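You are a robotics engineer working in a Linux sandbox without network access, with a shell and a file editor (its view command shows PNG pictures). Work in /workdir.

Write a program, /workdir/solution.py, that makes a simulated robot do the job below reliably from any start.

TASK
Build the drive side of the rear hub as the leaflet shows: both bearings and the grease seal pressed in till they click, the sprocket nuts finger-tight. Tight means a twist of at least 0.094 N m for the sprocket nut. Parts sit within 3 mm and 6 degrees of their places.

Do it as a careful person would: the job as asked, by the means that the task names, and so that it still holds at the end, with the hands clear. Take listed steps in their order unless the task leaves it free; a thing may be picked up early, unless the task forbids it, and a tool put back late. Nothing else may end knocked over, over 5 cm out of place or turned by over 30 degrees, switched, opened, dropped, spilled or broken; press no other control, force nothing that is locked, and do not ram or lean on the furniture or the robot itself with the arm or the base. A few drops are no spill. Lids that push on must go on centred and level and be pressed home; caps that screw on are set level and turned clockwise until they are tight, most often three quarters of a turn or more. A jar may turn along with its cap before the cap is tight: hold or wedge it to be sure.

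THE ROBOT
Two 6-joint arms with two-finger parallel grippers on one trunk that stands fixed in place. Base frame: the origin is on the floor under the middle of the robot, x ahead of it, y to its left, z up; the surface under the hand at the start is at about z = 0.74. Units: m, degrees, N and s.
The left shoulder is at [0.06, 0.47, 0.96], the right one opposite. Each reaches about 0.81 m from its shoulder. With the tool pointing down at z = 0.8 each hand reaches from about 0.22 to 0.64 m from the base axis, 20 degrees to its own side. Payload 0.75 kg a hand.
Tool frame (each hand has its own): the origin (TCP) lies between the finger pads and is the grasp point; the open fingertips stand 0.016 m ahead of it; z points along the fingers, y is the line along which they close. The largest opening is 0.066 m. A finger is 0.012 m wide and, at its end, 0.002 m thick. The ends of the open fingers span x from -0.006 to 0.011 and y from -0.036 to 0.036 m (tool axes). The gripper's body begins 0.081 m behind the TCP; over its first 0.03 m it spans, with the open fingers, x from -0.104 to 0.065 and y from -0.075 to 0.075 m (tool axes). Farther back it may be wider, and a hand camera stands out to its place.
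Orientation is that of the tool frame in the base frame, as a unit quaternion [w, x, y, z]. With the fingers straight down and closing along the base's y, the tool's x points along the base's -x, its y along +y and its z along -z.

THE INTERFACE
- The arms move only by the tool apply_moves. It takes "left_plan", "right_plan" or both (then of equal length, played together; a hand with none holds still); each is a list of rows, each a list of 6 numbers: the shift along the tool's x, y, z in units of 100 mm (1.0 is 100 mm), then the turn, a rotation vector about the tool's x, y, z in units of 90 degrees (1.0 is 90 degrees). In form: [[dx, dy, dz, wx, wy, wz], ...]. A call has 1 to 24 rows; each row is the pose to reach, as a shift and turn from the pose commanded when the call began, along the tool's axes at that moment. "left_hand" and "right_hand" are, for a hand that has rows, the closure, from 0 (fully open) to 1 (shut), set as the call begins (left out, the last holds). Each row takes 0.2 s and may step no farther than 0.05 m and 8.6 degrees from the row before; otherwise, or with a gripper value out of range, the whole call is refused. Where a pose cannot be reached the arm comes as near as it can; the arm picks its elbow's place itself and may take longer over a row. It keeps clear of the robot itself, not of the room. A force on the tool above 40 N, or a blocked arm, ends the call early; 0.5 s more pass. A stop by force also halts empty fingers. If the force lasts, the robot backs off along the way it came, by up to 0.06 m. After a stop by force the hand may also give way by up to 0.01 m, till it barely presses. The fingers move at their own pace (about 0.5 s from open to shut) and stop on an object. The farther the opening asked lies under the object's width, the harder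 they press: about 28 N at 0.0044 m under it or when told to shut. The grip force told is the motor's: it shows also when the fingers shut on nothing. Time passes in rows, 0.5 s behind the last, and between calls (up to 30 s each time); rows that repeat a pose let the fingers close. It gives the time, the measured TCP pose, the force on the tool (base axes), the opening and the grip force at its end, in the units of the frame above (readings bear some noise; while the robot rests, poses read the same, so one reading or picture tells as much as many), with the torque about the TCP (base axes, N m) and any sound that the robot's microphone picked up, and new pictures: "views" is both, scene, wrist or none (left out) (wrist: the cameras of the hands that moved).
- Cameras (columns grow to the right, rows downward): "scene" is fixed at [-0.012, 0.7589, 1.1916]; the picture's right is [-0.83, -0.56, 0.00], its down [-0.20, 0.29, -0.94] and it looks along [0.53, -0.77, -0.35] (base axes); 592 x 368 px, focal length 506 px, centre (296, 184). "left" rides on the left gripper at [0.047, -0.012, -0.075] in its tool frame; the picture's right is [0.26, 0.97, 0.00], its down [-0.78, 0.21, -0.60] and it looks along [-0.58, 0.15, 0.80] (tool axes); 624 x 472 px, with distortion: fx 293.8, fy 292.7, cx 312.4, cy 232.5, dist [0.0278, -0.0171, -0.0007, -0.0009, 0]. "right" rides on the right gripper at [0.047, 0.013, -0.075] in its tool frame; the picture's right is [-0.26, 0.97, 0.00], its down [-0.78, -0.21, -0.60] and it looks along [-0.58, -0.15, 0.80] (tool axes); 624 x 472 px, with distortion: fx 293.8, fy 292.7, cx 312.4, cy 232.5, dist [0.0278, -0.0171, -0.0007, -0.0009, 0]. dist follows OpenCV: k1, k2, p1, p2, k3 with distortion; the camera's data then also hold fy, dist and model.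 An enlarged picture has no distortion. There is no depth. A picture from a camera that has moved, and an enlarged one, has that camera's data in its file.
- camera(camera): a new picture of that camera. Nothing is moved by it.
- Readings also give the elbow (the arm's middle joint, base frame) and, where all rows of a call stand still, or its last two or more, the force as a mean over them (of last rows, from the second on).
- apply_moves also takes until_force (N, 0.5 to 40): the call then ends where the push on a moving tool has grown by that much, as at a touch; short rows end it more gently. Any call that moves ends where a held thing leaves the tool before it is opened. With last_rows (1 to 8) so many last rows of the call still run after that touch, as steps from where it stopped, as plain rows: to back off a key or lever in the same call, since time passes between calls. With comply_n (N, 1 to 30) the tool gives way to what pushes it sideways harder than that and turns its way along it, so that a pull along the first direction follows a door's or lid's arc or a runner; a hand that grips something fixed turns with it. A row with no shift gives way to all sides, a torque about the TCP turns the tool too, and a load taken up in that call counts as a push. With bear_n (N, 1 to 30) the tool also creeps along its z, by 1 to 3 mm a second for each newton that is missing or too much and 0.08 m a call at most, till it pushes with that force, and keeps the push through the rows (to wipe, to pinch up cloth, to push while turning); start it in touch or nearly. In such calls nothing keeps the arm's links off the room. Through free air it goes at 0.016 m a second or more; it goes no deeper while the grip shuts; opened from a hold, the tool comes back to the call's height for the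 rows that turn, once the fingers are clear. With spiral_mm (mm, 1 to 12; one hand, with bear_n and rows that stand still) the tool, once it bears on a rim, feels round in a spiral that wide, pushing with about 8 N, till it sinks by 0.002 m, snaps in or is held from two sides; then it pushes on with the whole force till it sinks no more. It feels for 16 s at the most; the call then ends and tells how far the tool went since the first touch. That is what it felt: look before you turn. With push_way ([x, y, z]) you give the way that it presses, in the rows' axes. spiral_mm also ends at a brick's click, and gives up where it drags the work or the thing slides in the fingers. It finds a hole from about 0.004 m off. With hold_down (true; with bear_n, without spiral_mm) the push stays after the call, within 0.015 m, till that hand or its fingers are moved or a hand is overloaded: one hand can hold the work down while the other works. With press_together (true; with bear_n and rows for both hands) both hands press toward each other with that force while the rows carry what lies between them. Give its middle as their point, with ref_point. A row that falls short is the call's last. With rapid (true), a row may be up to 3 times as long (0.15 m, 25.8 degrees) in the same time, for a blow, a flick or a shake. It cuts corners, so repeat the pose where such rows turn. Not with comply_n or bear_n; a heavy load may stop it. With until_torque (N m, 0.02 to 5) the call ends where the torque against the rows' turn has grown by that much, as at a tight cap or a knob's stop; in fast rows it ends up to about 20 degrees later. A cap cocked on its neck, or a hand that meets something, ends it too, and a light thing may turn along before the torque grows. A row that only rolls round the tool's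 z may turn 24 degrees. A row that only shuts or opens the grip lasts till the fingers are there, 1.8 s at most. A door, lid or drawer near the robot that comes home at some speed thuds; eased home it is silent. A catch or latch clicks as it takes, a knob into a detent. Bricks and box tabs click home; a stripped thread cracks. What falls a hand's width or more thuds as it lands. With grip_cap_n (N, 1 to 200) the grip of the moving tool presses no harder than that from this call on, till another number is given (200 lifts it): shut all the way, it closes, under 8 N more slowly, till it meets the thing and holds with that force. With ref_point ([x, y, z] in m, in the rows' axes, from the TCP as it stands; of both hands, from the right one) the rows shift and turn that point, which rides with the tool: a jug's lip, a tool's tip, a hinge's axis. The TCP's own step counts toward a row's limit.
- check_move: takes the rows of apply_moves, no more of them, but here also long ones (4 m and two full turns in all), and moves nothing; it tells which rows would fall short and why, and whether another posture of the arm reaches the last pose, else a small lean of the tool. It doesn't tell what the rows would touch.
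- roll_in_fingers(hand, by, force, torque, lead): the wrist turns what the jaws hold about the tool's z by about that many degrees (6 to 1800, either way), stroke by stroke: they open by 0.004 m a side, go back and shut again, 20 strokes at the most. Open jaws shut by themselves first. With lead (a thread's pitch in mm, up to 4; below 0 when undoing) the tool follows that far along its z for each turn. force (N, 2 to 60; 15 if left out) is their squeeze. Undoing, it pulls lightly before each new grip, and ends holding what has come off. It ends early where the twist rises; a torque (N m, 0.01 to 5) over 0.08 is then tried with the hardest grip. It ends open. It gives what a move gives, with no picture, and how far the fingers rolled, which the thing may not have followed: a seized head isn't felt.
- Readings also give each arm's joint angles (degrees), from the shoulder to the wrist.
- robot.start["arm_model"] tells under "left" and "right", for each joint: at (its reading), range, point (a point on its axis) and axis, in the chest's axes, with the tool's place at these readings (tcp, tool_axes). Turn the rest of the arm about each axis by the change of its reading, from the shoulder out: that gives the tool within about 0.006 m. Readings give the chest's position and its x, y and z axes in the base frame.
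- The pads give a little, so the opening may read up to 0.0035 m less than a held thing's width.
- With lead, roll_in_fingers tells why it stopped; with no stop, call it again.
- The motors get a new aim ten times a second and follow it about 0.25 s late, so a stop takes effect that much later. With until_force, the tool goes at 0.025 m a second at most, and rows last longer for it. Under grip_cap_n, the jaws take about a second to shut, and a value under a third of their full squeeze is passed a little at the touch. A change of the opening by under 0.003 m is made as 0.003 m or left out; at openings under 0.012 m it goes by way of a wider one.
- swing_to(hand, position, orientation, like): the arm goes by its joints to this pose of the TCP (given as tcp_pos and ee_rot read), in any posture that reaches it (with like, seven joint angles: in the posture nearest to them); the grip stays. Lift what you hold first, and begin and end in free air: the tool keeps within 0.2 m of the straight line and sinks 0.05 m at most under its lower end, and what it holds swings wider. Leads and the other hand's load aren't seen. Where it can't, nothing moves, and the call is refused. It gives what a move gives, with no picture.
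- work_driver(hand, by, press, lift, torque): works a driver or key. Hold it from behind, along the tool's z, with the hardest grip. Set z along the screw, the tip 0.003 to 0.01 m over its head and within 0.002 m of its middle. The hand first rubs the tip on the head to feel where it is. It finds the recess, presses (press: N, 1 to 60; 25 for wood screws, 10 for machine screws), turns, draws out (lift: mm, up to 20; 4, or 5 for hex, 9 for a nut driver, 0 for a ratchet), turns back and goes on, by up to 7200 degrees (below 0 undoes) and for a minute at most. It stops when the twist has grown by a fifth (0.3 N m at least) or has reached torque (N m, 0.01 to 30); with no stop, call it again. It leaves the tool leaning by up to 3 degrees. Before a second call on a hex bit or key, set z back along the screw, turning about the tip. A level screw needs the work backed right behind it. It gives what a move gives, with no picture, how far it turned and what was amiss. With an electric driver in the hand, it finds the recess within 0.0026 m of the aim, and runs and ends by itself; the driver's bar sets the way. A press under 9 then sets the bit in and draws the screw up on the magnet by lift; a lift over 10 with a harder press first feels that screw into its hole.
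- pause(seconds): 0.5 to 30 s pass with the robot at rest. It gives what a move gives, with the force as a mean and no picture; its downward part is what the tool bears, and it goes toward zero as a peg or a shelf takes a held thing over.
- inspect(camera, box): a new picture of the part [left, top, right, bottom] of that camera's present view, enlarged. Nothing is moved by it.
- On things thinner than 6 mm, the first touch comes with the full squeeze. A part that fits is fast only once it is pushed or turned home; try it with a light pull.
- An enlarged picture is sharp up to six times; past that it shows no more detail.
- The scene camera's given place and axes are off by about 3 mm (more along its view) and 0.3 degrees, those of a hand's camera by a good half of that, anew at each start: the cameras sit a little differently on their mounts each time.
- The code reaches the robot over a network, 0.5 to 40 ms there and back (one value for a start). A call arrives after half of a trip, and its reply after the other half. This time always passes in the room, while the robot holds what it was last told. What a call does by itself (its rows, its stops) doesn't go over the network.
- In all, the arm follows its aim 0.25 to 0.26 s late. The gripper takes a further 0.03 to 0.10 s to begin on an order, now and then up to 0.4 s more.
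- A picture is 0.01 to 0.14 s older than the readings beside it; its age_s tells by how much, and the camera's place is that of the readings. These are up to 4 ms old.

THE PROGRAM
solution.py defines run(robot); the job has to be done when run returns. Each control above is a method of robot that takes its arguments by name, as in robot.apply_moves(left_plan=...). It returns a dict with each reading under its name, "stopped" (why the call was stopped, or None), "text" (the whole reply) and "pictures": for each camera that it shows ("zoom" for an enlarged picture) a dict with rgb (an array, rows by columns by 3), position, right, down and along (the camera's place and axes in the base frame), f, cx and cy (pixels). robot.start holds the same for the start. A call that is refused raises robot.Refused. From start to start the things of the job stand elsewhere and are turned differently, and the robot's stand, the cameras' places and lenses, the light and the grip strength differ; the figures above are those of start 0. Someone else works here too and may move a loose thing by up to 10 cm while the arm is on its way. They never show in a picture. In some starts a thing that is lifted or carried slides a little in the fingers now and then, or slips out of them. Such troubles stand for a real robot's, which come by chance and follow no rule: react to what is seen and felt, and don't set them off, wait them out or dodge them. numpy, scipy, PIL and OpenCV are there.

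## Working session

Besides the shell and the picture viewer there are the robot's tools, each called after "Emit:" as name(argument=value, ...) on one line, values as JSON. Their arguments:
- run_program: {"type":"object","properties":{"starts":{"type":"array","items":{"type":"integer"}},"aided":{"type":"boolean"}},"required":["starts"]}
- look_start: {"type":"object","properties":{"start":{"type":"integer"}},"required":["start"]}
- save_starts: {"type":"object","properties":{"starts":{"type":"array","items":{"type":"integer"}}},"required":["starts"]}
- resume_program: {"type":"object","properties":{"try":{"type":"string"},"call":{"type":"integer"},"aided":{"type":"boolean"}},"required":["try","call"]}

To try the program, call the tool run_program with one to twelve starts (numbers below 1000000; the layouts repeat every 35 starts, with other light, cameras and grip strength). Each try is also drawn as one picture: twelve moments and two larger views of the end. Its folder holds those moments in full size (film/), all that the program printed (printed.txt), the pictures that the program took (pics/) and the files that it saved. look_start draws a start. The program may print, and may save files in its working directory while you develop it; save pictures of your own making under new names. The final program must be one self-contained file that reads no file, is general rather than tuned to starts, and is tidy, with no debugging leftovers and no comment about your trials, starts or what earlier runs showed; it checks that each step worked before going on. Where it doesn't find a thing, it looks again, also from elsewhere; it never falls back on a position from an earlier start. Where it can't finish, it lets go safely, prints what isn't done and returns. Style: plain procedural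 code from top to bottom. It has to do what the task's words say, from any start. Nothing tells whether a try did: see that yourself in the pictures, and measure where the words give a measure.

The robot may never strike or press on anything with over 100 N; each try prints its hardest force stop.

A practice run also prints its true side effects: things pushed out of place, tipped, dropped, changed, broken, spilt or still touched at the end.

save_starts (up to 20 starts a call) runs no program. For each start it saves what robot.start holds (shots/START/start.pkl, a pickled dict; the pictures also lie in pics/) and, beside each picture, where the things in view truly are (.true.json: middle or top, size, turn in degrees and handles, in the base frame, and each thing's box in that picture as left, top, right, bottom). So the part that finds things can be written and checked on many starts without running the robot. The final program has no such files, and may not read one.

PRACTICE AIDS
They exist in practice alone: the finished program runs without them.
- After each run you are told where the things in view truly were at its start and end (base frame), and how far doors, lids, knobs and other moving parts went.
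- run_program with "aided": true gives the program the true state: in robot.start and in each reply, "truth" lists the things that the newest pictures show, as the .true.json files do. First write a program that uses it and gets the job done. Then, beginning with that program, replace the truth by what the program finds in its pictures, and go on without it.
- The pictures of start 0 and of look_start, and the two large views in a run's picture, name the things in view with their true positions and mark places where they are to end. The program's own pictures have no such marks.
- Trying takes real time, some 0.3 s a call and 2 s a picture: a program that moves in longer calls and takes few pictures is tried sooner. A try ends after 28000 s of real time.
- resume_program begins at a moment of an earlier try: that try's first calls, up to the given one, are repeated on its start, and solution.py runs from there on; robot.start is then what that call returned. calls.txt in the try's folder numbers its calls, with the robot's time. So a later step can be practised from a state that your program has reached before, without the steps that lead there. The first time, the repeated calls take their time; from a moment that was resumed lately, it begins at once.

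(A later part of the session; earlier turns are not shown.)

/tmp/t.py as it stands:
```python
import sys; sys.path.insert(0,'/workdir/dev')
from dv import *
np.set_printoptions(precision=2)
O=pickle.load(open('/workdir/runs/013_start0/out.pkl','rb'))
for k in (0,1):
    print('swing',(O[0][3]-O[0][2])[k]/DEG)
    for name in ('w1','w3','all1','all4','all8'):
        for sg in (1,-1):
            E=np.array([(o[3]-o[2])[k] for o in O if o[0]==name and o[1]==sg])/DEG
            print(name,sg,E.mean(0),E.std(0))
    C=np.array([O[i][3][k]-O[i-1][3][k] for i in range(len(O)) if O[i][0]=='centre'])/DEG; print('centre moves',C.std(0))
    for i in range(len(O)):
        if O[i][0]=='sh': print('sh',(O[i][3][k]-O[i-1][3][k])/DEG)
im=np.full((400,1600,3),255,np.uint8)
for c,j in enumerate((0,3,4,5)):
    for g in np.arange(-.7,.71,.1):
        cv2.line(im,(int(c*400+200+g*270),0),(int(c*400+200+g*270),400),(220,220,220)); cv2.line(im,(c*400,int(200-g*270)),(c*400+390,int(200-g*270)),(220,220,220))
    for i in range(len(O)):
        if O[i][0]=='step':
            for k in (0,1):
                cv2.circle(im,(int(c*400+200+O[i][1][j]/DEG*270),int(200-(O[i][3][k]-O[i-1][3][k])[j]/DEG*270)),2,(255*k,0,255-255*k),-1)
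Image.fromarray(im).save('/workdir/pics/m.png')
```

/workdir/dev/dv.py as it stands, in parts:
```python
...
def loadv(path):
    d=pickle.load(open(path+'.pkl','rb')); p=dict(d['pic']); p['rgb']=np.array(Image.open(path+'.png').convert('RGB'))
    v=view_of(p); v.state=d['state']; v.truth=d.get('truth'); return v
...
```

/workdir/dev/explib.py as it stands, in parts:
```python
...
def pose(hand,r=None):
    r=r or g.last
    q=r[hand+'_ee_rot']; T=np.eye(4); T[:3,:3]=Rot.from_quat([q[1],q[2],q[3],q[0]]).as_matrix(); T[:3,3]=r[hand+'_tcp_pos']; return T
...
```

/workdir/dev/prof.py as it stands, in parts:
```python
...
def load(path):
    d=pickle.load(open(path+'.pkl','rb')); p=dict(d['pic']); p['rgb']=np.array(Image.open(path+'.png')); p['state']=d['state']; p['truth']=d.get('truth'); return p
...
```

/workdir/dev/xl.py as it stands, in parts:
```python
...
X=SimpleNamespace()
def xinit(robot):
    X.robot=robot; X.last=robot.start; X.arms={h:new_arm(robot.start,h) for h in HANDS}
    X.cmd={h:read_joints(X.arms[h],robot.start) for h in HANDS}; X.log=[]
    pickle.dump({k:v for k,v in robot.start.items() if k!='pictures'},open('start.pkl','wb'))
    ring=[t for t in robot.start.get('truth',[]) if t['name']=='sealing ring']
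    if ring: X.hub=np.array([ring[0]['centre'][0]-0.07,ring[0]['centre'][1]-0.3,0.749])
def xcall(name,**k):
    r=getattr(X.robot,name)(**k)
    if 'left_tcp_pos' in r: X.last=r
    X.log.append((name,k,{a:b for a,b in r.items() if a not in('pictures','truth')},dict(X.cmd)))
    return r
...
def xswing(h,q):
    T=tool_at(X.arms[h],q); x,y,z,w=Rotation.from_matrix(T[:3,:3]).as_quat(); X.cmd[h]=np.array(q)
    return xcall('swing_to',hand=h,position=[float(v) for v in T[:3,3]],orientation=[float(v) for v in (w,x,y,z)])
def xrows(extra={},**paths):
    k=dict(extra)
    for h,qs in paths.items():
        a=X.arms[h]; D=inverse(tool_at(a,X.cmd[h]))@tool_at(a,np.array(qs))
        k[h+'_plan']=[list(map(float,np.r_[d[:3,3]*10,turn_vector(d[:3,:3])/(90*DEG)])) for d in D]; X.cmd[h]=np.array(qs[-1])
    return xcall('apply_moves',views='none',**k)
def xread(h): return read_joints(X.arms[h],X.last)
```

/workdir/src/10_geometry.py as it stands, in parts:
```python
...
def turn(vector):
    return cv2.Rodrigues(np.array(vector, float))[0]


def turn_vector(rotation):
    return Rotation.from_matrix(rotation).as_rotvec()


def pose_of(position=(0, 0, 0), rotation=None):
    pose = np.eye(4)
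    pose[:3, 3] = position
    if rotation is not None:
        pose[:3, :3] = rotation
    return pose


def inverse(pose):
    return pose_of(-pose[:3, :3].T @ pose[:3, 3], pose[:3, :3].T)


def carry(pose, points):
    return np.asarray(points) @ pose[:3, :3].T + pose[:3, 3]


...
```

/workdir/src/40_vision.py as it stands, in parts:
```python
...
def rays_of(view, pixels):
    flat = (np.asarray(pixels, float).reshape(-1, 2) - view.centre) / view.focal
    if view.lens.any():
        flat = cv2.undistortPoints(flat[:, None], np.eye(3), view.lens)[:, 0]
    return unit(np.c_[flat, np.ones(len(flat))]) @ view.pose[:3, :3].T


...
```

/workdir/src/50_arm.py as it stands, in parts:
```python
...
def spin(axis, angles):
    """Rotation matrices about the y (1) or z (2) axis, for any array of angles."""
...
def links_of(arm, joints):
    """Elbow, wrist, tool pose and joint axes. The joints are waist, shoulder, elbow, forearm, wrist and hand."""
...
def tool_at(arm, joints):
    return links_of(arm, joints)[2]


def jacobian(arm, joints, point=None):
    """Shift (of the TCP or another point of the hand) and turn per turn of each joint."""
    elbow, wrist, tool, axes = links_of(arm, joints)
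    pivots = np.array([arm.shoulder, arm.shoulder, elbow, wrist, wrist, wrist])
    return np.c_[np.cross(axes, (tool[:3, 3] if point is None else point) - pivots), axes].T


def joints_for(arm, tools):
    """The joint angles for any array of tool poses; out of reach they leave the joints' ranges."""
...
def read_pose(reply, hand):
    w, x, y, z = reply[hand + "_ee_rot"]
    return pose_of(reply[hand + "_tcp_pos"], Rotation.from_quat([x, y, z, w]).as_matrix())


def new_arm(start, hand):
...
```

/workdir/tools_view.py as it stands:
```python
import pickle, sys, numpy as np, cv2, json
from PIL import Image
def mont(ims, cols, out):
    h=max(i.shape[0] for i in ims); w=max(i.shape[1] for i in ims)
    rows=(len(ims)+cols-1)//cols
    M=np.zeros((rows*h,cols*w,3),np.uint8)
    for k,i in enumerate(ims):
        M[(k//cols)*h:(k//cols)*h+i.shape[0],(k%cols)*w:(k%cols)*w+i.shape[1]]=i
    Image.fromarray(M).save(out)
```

```bash
cd /workdir; python3 /tmp/t.py
```

```text
swing [ 0.18  0.51  0.84  0.    0.37 -0.26]
w1 1 [-0.07  0.6   0.73 -0.19 -0.22 -0.31] [0.07 0.07 0.16 0.12 0.32 0.11]
w1 -1 [0.01 0.77 0.5  0.19 0.47 0.19] [0.08 0.04 0.13 0.17 0.22 0.21]
w3 1 [-0.14  0.83  0.57 -0.22  0.04 -0.15] [0.07 0.04 0.24 0.12 0.3  0.16]
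w3 -1 [0.08 0.86 0.63 0.28 0.3  0.2 ] [0.02 0.04 0.06 0.07 0.21 0.13]
all1 1 [-0.03  0.4   0.07 -0.13  0.   -0.16] [0.05 0.21 0.38 0.12 0.24 0.14]
all1 -1 [-0.06  2.32  0.96  0.15  0.41  0.18] [0.06 0.13 0.29 0.17 0.21 0.14]
all4 1 [-0.19  0.41  0.26 -0.13 -0.04 -0.28] [0.06 0.19 0.4  0.14 0.3  0.12]
all4 -1 [0.13 2.36 0.8  0.1  0.47 0.11] [0.07 0.14 0.25 0.16 0.18 0.18]
all8 1 [-0.22  0.35  0.4  -0.14 -0.02 -0.17] [0.06 0.15 0.17 0.09 0.26 0.18]
all8 -1 [ 0.08  2.42  0.76  0.31  0.38 -0.1 ] [0.04 0.13 0.22 0.11 0.22 0.07]
centre moves [0.04 0.04 0.11 0.12 0.16 0.11]
sh [-0.05 -0.53  0.1  -0.03  0.12 -0.11]
sh [ 0.01  0.01  0.56  0.1  -0.73 -0.17]
sh [-0.02 -0.41  0.02  0.29  0.11 -0.2 ]
sh [ 0.03  0.49  0.26  0.39 -0.05 -0.22]
sh [-0.02 -0.74  0.01 -0.12  0.03 -0.03]
sh [ 0.    0.26  0.13  0.32  0.02 -0.27]
sh [-0.03 -0.43  0.04  0.19 -0.01 -0.19]
sh [ 0.02  0.42 -0.03 -0.06 -0.21  0.11]
swing [-0.37  0.53  0.72  0.28  0.59  0.13]
w1 1 [-0.04  1.34  0.34 -0.09  0.07 -0.17] [0.08 0.15 0.5  0.18 0.38 0.18]
w1 -1 [ 0.04  1.67 -0.02  0.26  0.55 -0.04] [0.1  0.17 0.64 0.19 0.42 0.23]
w3 1 [-0.1   1.55  0.43 -0.1   0.16 -0.06] [0.06 0.15 0.5  0.15 0.41 0.16]
w3 -1 [ 0.17  1.57 -0.35  0.27  0.89 -0.08] [0.03 0.15 0.58 0.16 0.35 0.18]
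all1 1 [ 0.02  1.02  0.    0.1   0.26 -0.28] [0.06 0.22 0.75 0.26 0.36 0.34]
all1 -1 [-0.12  2.59 -0.02  0.38  0.73 -0.19] [0.04 0.54 0.73 0.24 0.38 0.24]
all4 1 [-0.19  0.87 -0.01  0.02  0.45 -0.4 ] [0.08 0.28 0.64 0.18 0.25 0.28]
all4 -1 [ 0.    2.5  -0.13  0.52  0.63 -0.41] [0.04 0.27 0.58 0.14 0.3  0.2 ]
all8 1 [-0.16  0.77  0.36 -0.03  0.29 -0.05] [0.08 0.15 0.51 0.24 0.34 0.26]
all8 -1 [0.14 2.23 0.54 0.15 0.37 0.04] [0.05 0.17 0.72 0.24 0.41 0.2 ]
centre moves [0.04 0.08 0.28 0.29 0.2  0.34]
sh [ 0.02 -0.62  0.09  0.1   0.31 -0.1 ]
sh [ 0.    0.17  0.53 -2.03 -0.22  2.06]
sh [ 0.   -0.75  0.31 -1.09  0.31  1.21]
sh [-0.    0.15  0.16 -0.37 -0.21  0.23]
sh [-0.   -0.59  0.01  0.11  0.36 -0.09]
sh [-0.    0.22  0.41 -1.7  -0.19  2.  ]
sh [-0.   -0.77  0.08  1.29  0.19 -1.51]
sh [ 0.    0.24  0.22 -2.79 -0.2   2.9 ]
```

```bash
cd /workdir; cat > /tmp/t2.py <<'EOF'
import sys; sys.path.insert(0,'/workdir/dev')
from dv import *
np.set_printoptions(precision=2)
O=pickle.load(open('/workdir/runs/013_start0/out.pkl','rb'))
st=pickle.load(open('/workdir/runs/013_start0/start.pkl','rb')); a=new_arm(st,'right')
for i in list(range(0,17))+list(range(65,74))+list(range(222,232)):
    o=O[i]; print(o[0],(o[2][1]-(O[0][2][1] if i<100 else 0))/DEG,(o[3]-o[2])[1]/DEG, round(1000*(np.linalg.norm(links_of(a,o[3][1])[1]-a.shoulder)-np.linalg.norm(links_of(a,o[2][1])[1]-a.shoulder)),2))
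EOF
python3 /tmp/t2.py
```

```text
swing [0. 0. 0. 0. 0. 0.] [-0.37  0.53  0.72  0.28  0.59  0.13] -0.55
w1 [-0.12  0.    0.   -0.2   0.05  0.11] [ 0.06  1.28  0.18 -0.13  0.42 -0.15] -0.14
w1 [-0.16  0.    0.    0.08  0.03 -0.17] [ 0.    1.23 -0.3   0.01  0.33 -0.26] 0.22
w1 [-0.03  0.    0.    0.07  0.23  0.09] [-0.15  1.35  0.7  -0.31 -0.28 -0.04] -0.52
w1 [-0.05  0.    0.    0.01  0.2   0.14] [-0.11  1.23  0.01  0.04 -0.12 -0.51] -0.01
w1 [-0.09  0.    0.    0.1  -0.2  -0.2 ] [-0.07  1.44  1.21 -0.42 -0.43  0.15] -0.92
w1 [-0.15  0.    0.    0.17  0.07 -0.05] [ 0.03  1.33  0.51  0.03  0.1  -0.08] -0.38
w1 [ 0.01  0.    0.   -0.03  0.2   0.06] [ 0.05  1.2  -0.32  0.13  0.76 -0.28] 0.23
w1 [ 0.16  0.    0.   -0.08  0.01 -0.14] [-0.1   1.7   0.72 -0.04 -0.21 -0.18] -0.54
w1 [-0.2   0.    0.   -0.02  0.2   0.17] [ 0.16  1.43  0.04 -0.02  0.72  0.08] -0.03
w1 [-0.06  0.    0.    0.13 -0.05 -0.15] [-0.04  1.44 -0.62  0.34  0.79 -0.38] 0.44
w1 [-0.16  0.    0.   -0.19 -0.24  0.17] [-0.    1.78  0.01  0.56  0.44 -0.13] -0.01
w1 [-0.2   0.    0.    0.06  0.    0.22] [ 0.2   1.64 -0.89  0.1   1.07  0.04] 0.64
w1 [ 0.13  0.    0.    0.    0.23 -0.14] [ 0.09  1.72 -0.6   0.25  0.95 -0.02] 0.43
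w1 [ 0.09  0.    0.   -0.1   0.21  0.14] [0.1  1.68 0.51 0.06 0.41 0.42] -0.38
w1 [-0.24  0.    0.    0.16 -0.19 -0.22] [-0.09  1.74  0.19  0.42  0.43 -0.34] -0.14
w1 [ 0.24  0.    0.   -0.23 -0.06 -0.07] [-0.06  1.96  1.21  0.39 -0.38 -0.  ] -0.92
all8 [-0.24  0.2  -0.13 -0.16  0.04 -0.15] [-0.27  0.55  1.15  0.03 -0.25 -0.2 ] -0.87
all8 [ 0.02  0.22  0.18 -0.13  0.21 -0.05] [-0.1   0.98 -0.4  -0.1   0.76  0.1 ] 0.29
all8 [ 0.01 -0.09  0.25 -0.1   0.12  0.06] [-0.03  0.69  0.97 -0.52 -0.1   0.39] -0.75
all8 [ 0.09 -0.2   0.02  0.25  0.03 -0.15] [-0.19  0.92 -0.03 -0.01  0.54 -0.11] 0.02
all8 [-0.22 -0.09  0.12 -0.24 -0.23  0.08] [-0.19  0.59  0.57  0.04  0.39  0.06] -0.43
all8 [ 0.19 -0.03  0.06 -0.12 -0.11 -0.01] [-0.1   0.73  0.33 -0.11  0.08  0.07] -0.24
all8 [-0.14 -0.02 -0.18  0.21  0.07 -0.2 ] [-0.18  0.89 -0.21  0.43  0.63 -0.56] 0.15
all8 [-0.15  0.16 -0.06 -0.12 -0.24  0.09] [-0.24  0.77  0.49 -0.    0.24 -0.14] -0.36
all8 [ 0.04  0.17 -0.17  0.13  0.16  0.16] [ 0.15  2.25  0.8   0.37  0.44 -0.21] -0.6
sh [ 11.93  66.41  52.31 -36.27  14.96  45.37] [-0.02  2.57  0.38 -0.27  0.32 -0.03] -0.9
centre2 [ 12.    67.29  52.76 -36.8   14.73  45.75] [-0.1   1.6   0.24  0.5  -0.15 -0.58] -0.56
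sh [ 12.    68.79  52.76 -36.8   14.73  45.75] [-0.09  0.27  0.77 -1.54 -0.37  1.49] -1.82
centre2 [ 12.    67.37  53.61 -38.61  13.82  47.64] [-0.1   1.71  0.12  1.29  0.15 -1.48] -0.28
sh [ 12.    65.87  53.61 -38.61  13.82  47.64] [-0.09  2.46  0.43  0.2   0.46 -0.28] -1.03
centre2 [ 12.    66.64  54.11 -38.68  13.74  47.77] [-0.08  1.67  0.31  0.13  0.05 -0.14] -0.74
sh [ 12.    68.14  54.11 -38.68  13.74  47.77] [-0.09  0.33  0.47 -0.24 -0.17  0.09] -1.14
centre2 [ 12.    66.78  54.66 -39.19  13.03  48.26] [-0.1   1.69  0.26  0.75  0.08 -0.92] -0.63
sh [ 12.    65.28  54.66 -39.19  13.03  48.26] [-0.1   2.6   0.27  0.86  0.44 -1.02] -0.67
centre2 [ 12.    66.2   55.   -38.59  12.93  47.65] [-0.09  1.63 -0.05  1.35  0.12 -1.62] 0.12
```

View /workdir/pics/m.png

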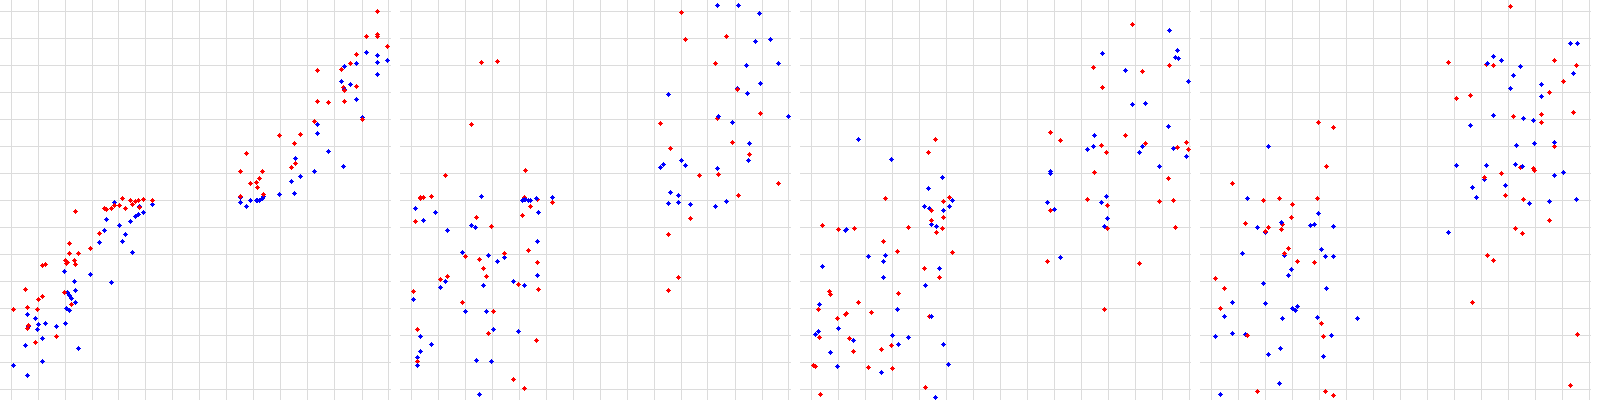

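```bash
cd /workdir; cat > solution.py <<'EOF'
import sys; sys.path.insert(0,'/workdir/dev')
from xl import *
def run(robot):
    xinit(robot); rng=np.random.default_rng(2)
    base={'left':np.array([-15,55,33,10,57,0])*DEG,'right':np.array([10,66,16,-20,45,20])*DEG}
    for h in HANDS: xswing(h,base[h])
    out=[]
    def rec(tag): out.append((tag,np.array([X.cmd[h] for h in HANDS]),np.array([xread(h) for h in HANDS]),np.array([X.last[h+'_wrist_force']+X.last[h+'_wrist_torque'] for h in HANDS]),X.last['time_s']))
    rec('swing'); xcall('pause',seconds=10); rec('pause')
    e=np.array([1,0,0,0,0,0.])*DEG
    for size in (0,0.002,0.01,0.03,0.1,0.3,1):
        for i in range(12):
            xrows(**{h:[base[h]+e*size*(i%2==0)] for h in HANDS}); rec(f's{size}')
    for size in (0.3,):
        for hold in (1,4):
            for i in range(12):
                xrows(**{h:[base[h]+e*size*(i%2==0)]*(1+hold) for h in HANDS}); rec(f'h{hold}')
        for n in (4,12):
            for i in range(12):
                xrows(**{h:[base[h]+e*size*(f if i%2==0 else 1-f) for f in np.arange(1,n+1)/n] for h in HANDS}); rec(f'n{n}')
        for i in range(12):
            xrows(**{h:[base[h]+e*size*(i%2==0)] for h in HANDS},extra=dict(until_force=30)); rec('uf')
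    pickle.dump(out,open('out.pkl','wb'))
EOF
cat > /tmp/t.py <<'EOF'
import sys; sys.path.insert(0,'/workdir/dev')
from dv import *
np.set_printoptions(precision=2)
O=pickle.load(open('/workdir/runs/014_start0/out.pkl','rb'))
st=pickle.load(open('/workdir/runs/014_start0/start.pkl','rb'))
for k,h in enumerate(HANDS):
    a=new_arm(st,h)
    for tag in dict.fromkeys(o[0] for o in O):
        I=[i for i in range(len(O)) if O[i][0]==tag]
        E=np.array([O[i][2][k]-O[i][1][k] for i in I])/DEG
        C=np.array([(tool_at(a,O[i][2][k])[:3,3]-tool_at(a,O[i][1][k])[:3,3])@spin(2,O[i][1][k][0]) for i in I])*1000
        print(h,tag,E.mean(0),E.std(0),C.std(0),np.array([O[i][3][k] for i in I]).std(0)[:3],round(O[I[-1]][4]-O[I[-1]-1][4],1))
EOF
```

```text
(no output)
```

Emit:
run_program(starts=[0])

```text
start 0: the program ran to its end; ended at 163 s after 147 calls; force stops 0; side effects: none; picture: runs/014_start0/film.png
truly, at the start (base frame, m): distance tube middle [0.63, 0.356, 0.772], turned -63.0 degrees; sealing ring middle [0.6, 0.3, 0.765], turned -90.0 degrees; cush rubber middle [0.46, 0.147, 0.759], turned 121.0 degrees; cush rubber middle [0.473, 0.337, 0.759], turned -98.0 degrees; cush rubber middle [0.503, 0.24, 0.759], turned 101.0 degrees; cush rubber middle [0.393, 0.245, 0.759], turned 92.0 degrees; flanged sleeve middle [0.356, 0.146, 0.756], turned -144.0 degrees; sprocket carrier middle [0.575, -0.185, 0.769], turned -90.0 degrees; axle collar middle [0.346, 0.085, 0.759], turned 138.0 degrees; rear sprocket middle [0.423, -0.27, 0.762], turned -90.0 degrees; hub bearing middle [0.643, 0.251, 0.755], turned 49.0 degrees; carrier bearing middle [0.657, -0.305, 0.753], turned -119.0 degrees; grease seal middle [0.517,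 -0.301, 0.753], turned 2.0 degrees; sprocket nut middle [0.404, 0.067, 0.754], turned -90.0 degrees; sprocket nut middle [0.351, -0.093, 0.754], turned -132.0 degrees; sprocket nut middle [0.561, 0.16, 0.754], turned -86.0 degrees
truly, at the end (base frame, m): distance tube middle [0.63, 0.356, 0.772], turned -63.0 degrees; sealing ring middle [0.6, 0.3, 0.765], turned -90.0 degrees; cush rubber middle [0.46, 0.147, 0.759], turned 121.0 degrees; cush rubber middle [0.473, 0.337, 0.759], turned -98.0 degrees; cush rubber middle [0.503, 0.24, 0.759], turned 101.0 degrees; cush rubber middle [0.393, 0.245, 0.759], turned 92.0 degrees; flanged sleeve middle [0.356, 0.146, 0.756], turned -144.0 degrees; sprocket carrier middle [0.575, -0.185, 0.769], turned -90.0 degrees; axle collar middle [0.346, 0.085, 0.759], turned 138.0 degrees; rear sprocket middle [0.423, -0.27, 0.762], turned -90.0 degrees; hub bearing middle [0.643, 0.251, 0.755], turned 49.0 degrees; carrier bearing middle [0.657, -0.305, 0.753], turned -119.0 degrees; sprocket nut middle [0.404, 0.067, 0.754], turned -90.0 degrees; sprocket nut middle [0.561, 0.16, 0.754], turned -86.0 degrees; sprocket nut middle [0.577, 0.124, 0.754], turned 99.0 degrees; bearing driver middle [0.39, 0.3, 0.78], turned -90.0 degrees
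```

```bash
cd /workdir; python3 /tmp/t.py
```

```text
left swing [ 0.15  0.67  0.46 -0.2   0.68  0.12] [0. 0. 0. 0. 0. 0.] [0. 0. 0.] [0. 0. 0.] -159.3
left pause [ 0.09  0.82  0.18 -0.17  0.62  0.15] [0. 0. 0. 0. 0. 0.] [0. 0. 0.] [0. 0. 0.] 10.5
left s0 [ 0.09  0.86  0.14 -0.18  0.56  0.16] [0.   0.03 0.03 0.01 0.03 0.01] [0.16 0.08 0.13] [0.82 0.63 0.36] 0.7
left s0.002 [ 0.07  0.91  0.12 -0.17  0.56  0.15] [0.01 0.01 0.01 0.02 0.02 0.01] [0.08 0.04 0.12] [0.64 0.48 0.34] 0.7
left s0.01 [ 0.05  1.    0.04 -0.12  0.57  0.14] [0.01 0.02 0.02 0.03 0.02 0.01] [0.11 0.08 0.1 ] [0.63 0.48 0.51] 0.8
left s0.03 [ 0.03  1.05  0.01 -0.11  0.54  0.22] [0.02 0.02 0.03 0.01 0.01 0.  ] [0.08 0.18 0.07] [2.07 0.83 0.71] 0.7
left s0.1 [-0.02  1.09  0.05 -0.08  0.54  0.33] [0.05 0.02 0.05 0.01 0.03 0.  ] [0.11 0.59 0.36] [4.44 1.27 1.28] 0.7
left s0.3 [-0.01  1.11  0.17 -0.09  0.41  0.21] [0.16 0.03 0.05 0.01 0.06 0.05] [0.13 1.84 0.15] [5.48 1.5  1.67] 0.8
left s1 [ 0.03  1.07  0.5  -0.09  0.17  0.05] [0.13 0.04 0.13 0.14 0.18 0.11] [0.36 1.33 0.56] [6.95 2.05 2.04] 0.7
left h1 [ 0.06  0.98  0.99 -0.14 -0.15  0.05] [0.15 0.03 0.09 0.07 0.06 0.06] [0.12 1.77 0.35] [3.1  1.28 0.95] 0.9
left h4 [ 0.1   0.83  1.28 -0.23 -0.28  0.09] [0.15 0.05 0.08 0.05 0.03 0.07] [0.18 1.75 0.1 ] [3.84 1.41 1.33] 1.6
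left n4 [ 0.12  0.67  1.63 -0.22 -0.46  0.04] [0.16 0.04 0.08 0.04 0.07 0.05] [0.14 1.73 0.27] [6.53 2.05 1.91] 1.4
left n12 [ 0.09  0.5   1.88 -0.18 -0.62 -0.01] [0.15 0.06 0.11 0.01 0.06 0.06] [0.19 1.72 0.09] [4.61 1.51 1.47] 2.9
left uf [ 0.12  0.35  2.18 -0.18 -0.79 -0.04] [0.15 0.03 0.08 0.01 0.05 0.02] [0.13 1.76 0.12] [1.4  0.78 0.41] 0.7
right swing [-0.43  0.63  0.53  0.67  0.61 -0.36] [0. 0. 0. 0. 0. 0.] [0. 0. 0.] [0. 0. 0.] -159.3
right pause [-0.19  0.86  0.21  0.66  0.46 -0.37] [0. 0. 0. 0. 0. 0.] [0. 0. 0.] [0. 0. 0.] 10.5
right s0 [-0.19  0.92  0.18  0.67  0.4  -0.38] [0.   0.03 0.02 0.01 0.03 0.02] [0.1  0.1  0.27] [0.95 0.5  0.34] 0.7
right s0.002 [-0.17  1.02  0.12  0.7   0.39 -0.45] [0.01 0.01 0.01 0.   0.01 0.  ] [0.03 0.08 0.15] [0.82 0.53 0.59] 0.7
right s0.01 [-0.16  1.08  0.09  0.68  0.38 -0.43] [0.01 0.03 0.02 0.01 0.02 0.01] [0.08 0.11 0.16] [0.42 0.29 0.62] 0.8
right s0.03 [-0.16  1.17  0.1   0.44  0.27 -0.3 ] [0.02 0.03 0.05 0.13 0.06 0.08] [0.12 0.27 0.3 ] [2.13 0.59 0.71] 0.7
right s0.1 [-0.15  1.2   0.68  0.16 -0.03  0.02] [0.05 0.08 0.2  0.01 0.11 0.04] [0.13 0.68 1.67] [10.2   2.02  2.23] 0.7
right s0.3 [ 0.03  1.21  0.54 -0.02  0.06  0.22] [0.15 0.08 0.29 0.05 0.19 0.08] [0.29 2.14 2.39] [10.    2.64  1.56] 0.8
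right s1 [ 0.03  1.55 -0.15  0.15  0.54 -0.13] [0.13 0.21 0.65 0.21 0.43 0.2 ] [0.35 1.48 4.66] [9.32 2.18 1.57] 0.7
right h1 [ 0.06  1.56 -0.29  0.19  0.66 -0.16] [0.15 0.08 0.26 0.07 0.14 0.11] [0.22 2.03 2.38] [8.7  2.08 1.71] 0.9
right h4 [ 0.03  1.57 -0.52  0.21  0.77 -0.18] [0.15 0.07 0.22 0.08 0.12 0.12] [0.17 2.02 2.09] [7.78 1.46 1.52] 1.6
right n4 [ 0.05  1.62 -0.62  0.23  0.82 -0.21] [0.15 0.12 0.28 0.11 0.14 0.17] [0.33 2.1  2.52] [10.98  2.52  2.12] 1.4
right n12 [ 0.05  1.86 -0.86  0.3   0.9  -0.29] [0.15 0.13 0.33 0.07 0.2  0.12] [0.2  2.13 3.49] [10.46  2.09  1.46] 2.9
right uf [ 0.05  1.86 -1.14  0.33  1.03 -0.36] [0.15 0.09 0.15 0.07 0.11 0.09] [0.23 2.11 1.74] [8.05 1.78 1.47] 0.7
```

```bash
cd /workdir; cat > /tmp/t.py <<'EOF'
import sys; sys.path.insert(0,'/workdir/dev')
from dv import *
np.set_printoptions(precision=2)
for run,ci,ri in (('014',1,2),('013',2,3)):
  O=pickle.load(open(f'/workdir/runs/{run}_start0/out.pkl','rb'))
  st=pickle.load(open(f'/workdir/runs/{run}_start0/start.pkl','rb'))
  for k,h in enumerate(HANDS):
    a=new_arm(st,h)
    for dec in (3,4):
        T=tool_at(a,O[0][ci][k]); P=[];E=[]
        for i in range(1,len(O)):
            d=inverse(tool_at(a,O[i-1][ci][k]))@tool_at(a,O[i][ci][k])
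            row=np.round(np.r_[d[:3,3]*10,turn_vector(d[:3,:3])/(90*DEG)],dec)
            T=T@pose_of(row[:3]/10,turn(row[3:]*90*DEG))
            P.append((joints_for(a,T)-O[i][ci][k])/DEG); E.append((O[i][ri][k]-O[i][ci][k])/DEG)
        P=np.array(P);E=np.array(E)
        if run=='014': print(h,dec,P[::12,2],E[::12,2])
        else: print(h,dec,np.corrcoef(np.diff(P[:32,2]),np.diff(E[:32,2]))[0,1],np.diff(P[:32,2]).std(),np.diff(E[:32,2]).std())
EOF
python3 /tmp/t.py; head -c 1500 runs/014_start0/calls.txt | tail -c 600; sed -n 60,62p runs/014_start0/calls.txt
```

```text
left 3 [ 0.    0.    0.    0.    0.   -0.01  0.3   0.52  0.82  1.12  1.42  1.71  2.  ] [ 0.18  0.11  0.11  0.03 -0.    0.02  0.13  0.83  1.13  1.29  1.73  2.01  2.29]
left 4 [ 0.    0.    0.   -0.   -0.   -0.01 -0.03 -0.01 -0.03 -0.05 -0.07 -0.09 -0.11] [ 0.18  0.11  0.11  0.03 -0.    0.02  0.13  0.83  1.13  1.29  1.73  2.01  2.29]
right 3 [ 0.    0.    0.    0.    0.   -0.02 -0.19 -0.3  -0.47 -0.65 -0.82 -1.   -1.19] [ 0.21  0.15  0.12  0.08  0.2   0.21  0.52  0.11 -0.2   0.04 -0.91 -0.69 -1.11]
right 4 [ 0.    0.    0.   -0.   -0.   -0.02 -0.02 -0.06 -0.06 -0.06 -0.06 -0.06 -0.06] [ 0.21  0.15  0.12  0.08  0.2   0.21  0.52  0.11 -0.2   0.04 -0.91 -0.69 -1.11]
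left 3 -0.09129442523693293 0.06407828536263738 0.21510332868552598
left 4 -0.1819228408985076 0.0058008448236732445 0.21510332868552598
right 3 -0.037917429796735326 0.11109453291855849 0.8789914693378705
right 4 0.14300092429306857 0.012210019278809962 0.8789914693378705

43 42.4 s apply_moves
44 43.1 s apply_moves
45 43.8 s apply_moves
46 44.5 s apply_moves
47 45.3 s apply_moves
48 46.0 s apply_moves
49 46.7 s apply_moves
50 47.4 s apply_moves
51 48.1 s apply_moves
52 48.8 s apply_moves
53 49.5 s apply_moves
54 50.2 s apply_moves
55 51.0 s apply_moves
56 51.7 s apply_moves
57 52.4 s apply_moves
58 53.1 s apply_moves
59 53.8 s apply_moves
60 54.5 s apply_moves
61 55.2 s apply_moves
62 56.0 s apply_moves
63 56.7 s apply_moves
64 57.4 s apply_moves
65 58.1 s apply_moves
66 58.8 s apply_moves
67 59.5 s apply_moves
68 60.2 s apply_moves
69 61.0 s apply_moves
70 6160 54.5 s apply_moves
61 55.2 s apply_moves
62 56.0 s apply_moves
```

```bash
cd /workdir
cat > /tmp/t.py <<'EOF'
import sys; sys.path.insert(0,'/workdir/dev')
from dv import *
np.set_printoptions(precision=2)
for s in (0,7,13):
  L=pickle.load(open(f'/workdir/runs/009_start{s}/log.pkl','rb')); st=pickle.load(open(f'/workdir/shots/{s}/start.pkl','rb'))
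  for k,h in enumerate(HANDS):
    a=new_arm(st,h); T=tool_at(a,L[0]['cmd'][k]); R=[]
    for i in range(1,len(L)):
        d=inverse(tool_at(a,L[i-1]['cmd'][k]))@tool_at(a,L[i]['cmd'][k])
        row=np.round(np.r_[d[:3,3]*10,turn_vector(d[:3,:3])/(90*DEG)],3); T=T@pose_of(row[:3]/10,turn(row[3:]*90*DEG))
        q=L[i]['read'][k]; el,wr,tool,ax=links_of(a,q); piv=np.array([a.shoulder,a.shoulder,el,wr,wr,wr])
        lev=lambda p:(np.cross(p-piv,-UP)*ax).sum(1)
        tau=0.9*lev((el+a.shoulder)/2)*[1,1,0,0,0,0]+0.9*lev((el+wr)/2)*[1,1,1,0,0,0]+0.9*lev(wr+0.08*tool[:3,2])
        R.append(np.r_[(q-joints_for(a,T))/DEG,(q-L[i-1]['read'][k])/DEG,tau,np.linalg.solve(np.eye(6),jacobian(a,q).T@L[i]['F'][k])])
    R=np.array(R); txt=f'{s} {h}:'
    for j in range(6):
        m=np.abs(R[:,6+j])>0.5; e=R[m,j]; sg=np.sign(R[m,6+j]); t=R[m,12+j]
        A=np.c_[t,-sg*np.abs(t)] if j in(1,2) else np.c_[t,-sg] if j in (3,4) else -sg[:,None]
        if j in (1,2): A=np.c_[A,-sg]
        x=np.linalg.lstsq(A,e,rcond=None)[0]; txt+=f' {x} ~{(e-A@x).std():.2f}'
    print(txt)
    print('   tau means',R[:,12:18].mean(0),'Nm/deg',np.array([np.polyfit(R[:,j],R[:,18+j],1)[0] for j in range(6)]),np.array([np.corrcoef(R[:,j],R[:,18+j])[0,1] for j in range(6)]))
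EOF
python3 /tmp/t.py
```

```text
0 left: [0.12] ~0.13 [1.55 0.42 0.45] ~0.16 [ 0.39 -0.23  0.46] ~0.27 [9.78 0.19] ~0.21 [0.62 0.16] ~0.27 [0.14] ~0.26
   tau means [ 0.    0.7   0.36  0.01 -0.01  0.  ] Nm/deg [ 0.21  0.65  3.61  0.26 -0.23  0.03] [ 0.07  0.49  0.76  0.31 -0.05  0.21]
0 right: [0.08] ~0.15 [1.59 0.68 0.33] ~0.16 [ 0.52 -1.12  0.77] ~0.26 [8.94 0.15] ~0.31 [1.61 0.16] ~0.29 [0.08] ~0.28
   tau means [ 0.    0.7   0.36 -0.01 -0.01  0.  ] Nm/deg [ 0.34  0.75  3.51  0.29 -0.28  0.02] [ 0.12  0.59  0.73  0.37 -0.07  0.14]
7 left: [0.08] ~0.13 [1.46 0.82 0.16] ~0.16 [ 0.69 -0.42  0.55] ~0.27 [9.63 0.16] ~0.24 [0.2 0.2] ~0.29 [0.1] ~0.22
   tau means [ 0.    0.7   0.36  0.01 -0.01  0.  ] Nm/deg [0.17 0.69 3.74 0.26 0.08 0.03] [0.05 0.48 0.76 0.3  0.02 0.2 ]
7 right: [0.08] ~0.13 [ 1.6   1.1  -0.02] ~0.16 [0.55 0.4  0.21] ~0.21 [11.4   0.14] ~0.23 [2.51 0.22] ~0.26 [0.06] ~0.25
   tau means [ 0.    0.7   0.36 -0.01 -0.01 -0.  ] Nm/deg [0.25 0.85 3.42 0.27 0.1  0.  ] [0.09 0.63 0.7  0.36 0.03 0.  ]
13 left: [0.06] ~0.14 [1.55 0.93 0.04] ~0.22 [ 0.45 -0.25  0.49] ~0.29 [10.33  0.16] ~0.25 [1.25 0.15] ~0.30 [0.05] ~0.27
   tau means [ 0.    0.7   0.36  0.01 -0.01 -0.  ] Nm/deg [ 0.18  0.69  3.68  0.32 -0.45  0.03] [ 0.05  0.46  0.77  0.34 -0.1   0.21]
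13 right: [0.05] ~0.16 [1.5  0.43 0.43] ~0.22 [0.53 0.12 0.29] ~0.31 [8.73 0.18] ~0.22 [2.77 0.26] ~0.30 [0.03] ~0.22
   tau means [ 0.    0.7   0.36 -0.01 -0.01  0.  ] Nm/deg [0.36 0.74 2.99 0.35 0.19 0.  ] [0.11 0.58 0.62 0.44 0.06 0.  ]
```

```bash
cd /workdir; python3 - <<'EOF'
s=open('/tmp/t.py').read()
s=s[:s.index("    R=np.array(R)")]+"""    R=np.array(R); txt=f'{s} {h}:'
    for j in range(6):
        A=np.c_[R[:,j],R[:,12+j]+1e-9]; x=np.linalg.lstsq(A,R[:,18+j],rcond=None)[0]
        m=np.abs(R[:,6+j])>0.5; B=np.c_[np.sign(R[m,6+j]),R[m,12+j]+1e-9,np.ones(m.sum())]; y=np.linalg.lstsq(B,R[m,18+j],rcond=None)[0]
        txt+=f' K{x[0]:.2f} fr{y[0]:.2f} g{y[1]:.1f} ~{(R[m,18+j]-B@y).std():.2f} |'
    print(txt)
"""
open('/tmp/t2.py','w').write(s)
EOF
python3 /tmp/t2.py
```

```text
0 left: K0.21 fr0.01 g-0.0 ~0.60 | K0.68 fr-0.39 g1.9 ~0.73 | K3.61 fr-1.92 g-2.3 ~0.90 | K0.20 fr-0.14 g3.6 ~0.24 | K-0.03 fr0.04 g-8.2 ~1.33 | K0.03 fr-0.01 g0.0 ~0.04 |
0 right: K0.34 fr0.04 g0.0 ~0.63 | K0.77 fr-0.51 g1.7 ~0.66 | K3.50 fr-1.75 g-2.3 ~0.88 | K0.20 fr-0.13 g2.8 ~0.23 | K0.00 fr0.07 g-10.0 ~1.31 | K0.02 fr-0.01 g-0.0 ~0.04 |
7 left: K0.17 fr0.10 g-0.0 ~0.63 | K0.72 fr-0.43 g2.0 ~0.76 | K3.78 fr-1.99 g-5.1 ~0.82 | K0.17 fr-0.08 g2.4 ~0.20 | K0.26 fr0.00 g-8.2 ~1.34 | K0.03 fr-0.01 g0.0 ~0.04 |
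7 right: K0.25 fr0.04 g0.0 ~0.51 | K0.87 fr-0.56 g1.7 ~0.67 | K3.38 fr-1.66 g-1.7 ~0.72 | K0.21 fr-0.11 g1.3 ~0.23 | K0.27 fr0.02 g-3.1 ~1.23 | K0.00 fr-0.01 g-0.0 ~0.03 |
13 left: K0.18 fr0.01 g-0.0 ~0.63 | K0.71 fr-0.27 g1.4 ~0.82 | K3.66 fr-2.20 g-5.4 ~0.94 | K0.25 fr-0.12 g3.0 ~0.27 | K0.00 fr0.02 g-7.9 ~1.42 | K0.03 fr-0.01 g0.0 ~0.04 |
13 right: K0.36 fr0.06 g0.0 ~0.58 | K0.77 fr-0.44 g1.0 ~0.69 | K2.98 fr-1.75 g-4.0 ~0.78 | K0.27 fr-0.11 g3.6 ~0.20 | K0.30 fr0.00 g-5.0 ~1.26 | K0.00 fr-0.01 g-0.0 ~0.04 |
```

```bash
cd /workdir
python3 -c "
import sys; sys.path.insert(0,'dev')
from dv import *
ims=[]
for n in ('gy0','gx0'):
    v=loadv('runs/007_start0/'+n); print(n,v.pose[:3,3],read_pose(v.state,'left')[:3],read_pose(v.state,'right')[:3]); ims.append(cv2.resize((255*(v.rgb/255.)**0.55).astype(np.uint8),None,fx=1.4,fy=1.4,interpolation=cv2.INTER_CUBIC))
mont(ims,2,'pics/m.png')
"
```

```text
gy0 [-0.012   0.7589  1.1916] [[ 0.7863  0.5484 -0.2847  0.2689]
 [ 0.6178 -0.705   0.3484  0.3996]
 [-0.0096 -0.4498 -0.8931  0.9661]] [[-1.      0.006   0.004   0.1989]
 [ 0.006   0.9999  0.01   -0.3493]
 [-0.004   0.01   -0.9999  1.1496]]
gx0 [-0.012   0.7589  1.1916] [[-0.5505  0.7849 -0.2842  0.2695]
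 [ 0.7026  0.6195  0.35    0.3987]
 [ 0.4508 -0.007  -0.8926  0.966 ]] [[-1.      0.004   0.006   0.1995]
 [ 0.004   0.9999  0.01   -0.349 ]
 [-0.006   0.01   -0.9999  1.1498]]
```

View /workdir/pics/m.png

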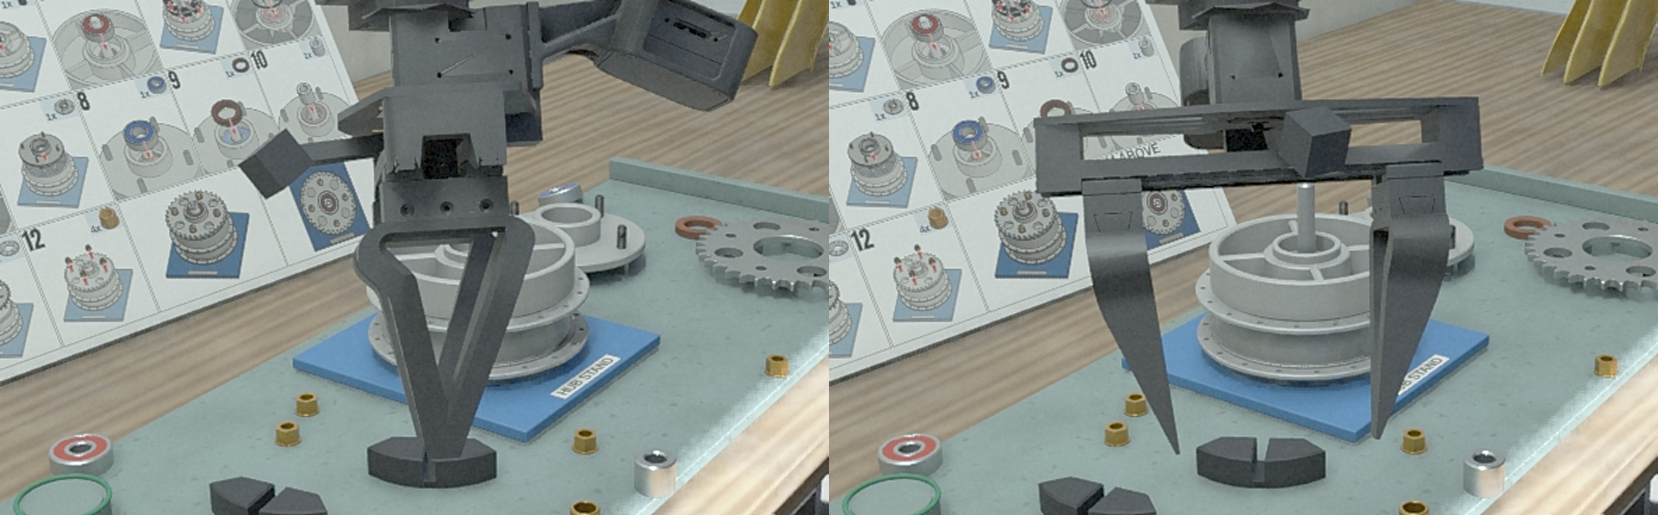

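```bash
cd /workdir; python3 -c "
import sys; sys.path.insert(0,'dev')
from dv import *
np.set_printoptions(precision=0)
v=loadv('runs/007_start0/gy0'); T=read_pose(v.state,'left'); e=carry(inverse(T),v.pose[:3,3]); print(e*1000)
for px,y in [((445,456),-.034),((445,456),.034),((738,95),0.02),((716,108),-0.02),((605,68),-.02),((755,30),.02),((240,167),-.012),((267,197),-.012),((285,130),-.012),((316,160),-.012),((385,222),-.075),((507,222),-.075),((385,222),.075),((507,222),.075),((338,128),0),((545,142),0),((392,20),0),((530,20),0),((355,260),.05),((532,235),.05)]:
    d=rays_of(v,np.array(px)/1.4)[0]@T[:3,:3]; print(px,1000*(e+d*(y-e[1])/d[1]),end='; ')
"
```

```text
[  -1. -509.    4.]
(445, 456) [ -7. -34.  25.]; (445, 456) [-8. 34. 28.]; (738, 95) [-118.   20.  -98.]; (716, 108) [-102.  -20.  -86.]; (605, 68) [ -65.  -20. -100.]; (755, 30) [-126.   20. -121.]; (240, 167) [ 57. -12. -72.]; (267, 197) [ 49. -12. -61.]; (285, 130) [ 42. -12. -84.]; (316, 160) [ 32. -12. -73.]; (385, 222) [  9. -75. -45.]; (507, 222) [-27. -75. -44.]; (385, 222) [ 12.  75. -61.]; (507, 222) [-36.  75. -60.]; (338, 128) [ 25.   0. -86.]; (545, 142) [-46.   0. -79.]; (392, 20) [   6.    0. -123.]; (530, 20) [ -42.    0. -122.]; (355, 260) [ 23.  50. -45.]; (532, 235) [-44.  50. -52.]; 
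```

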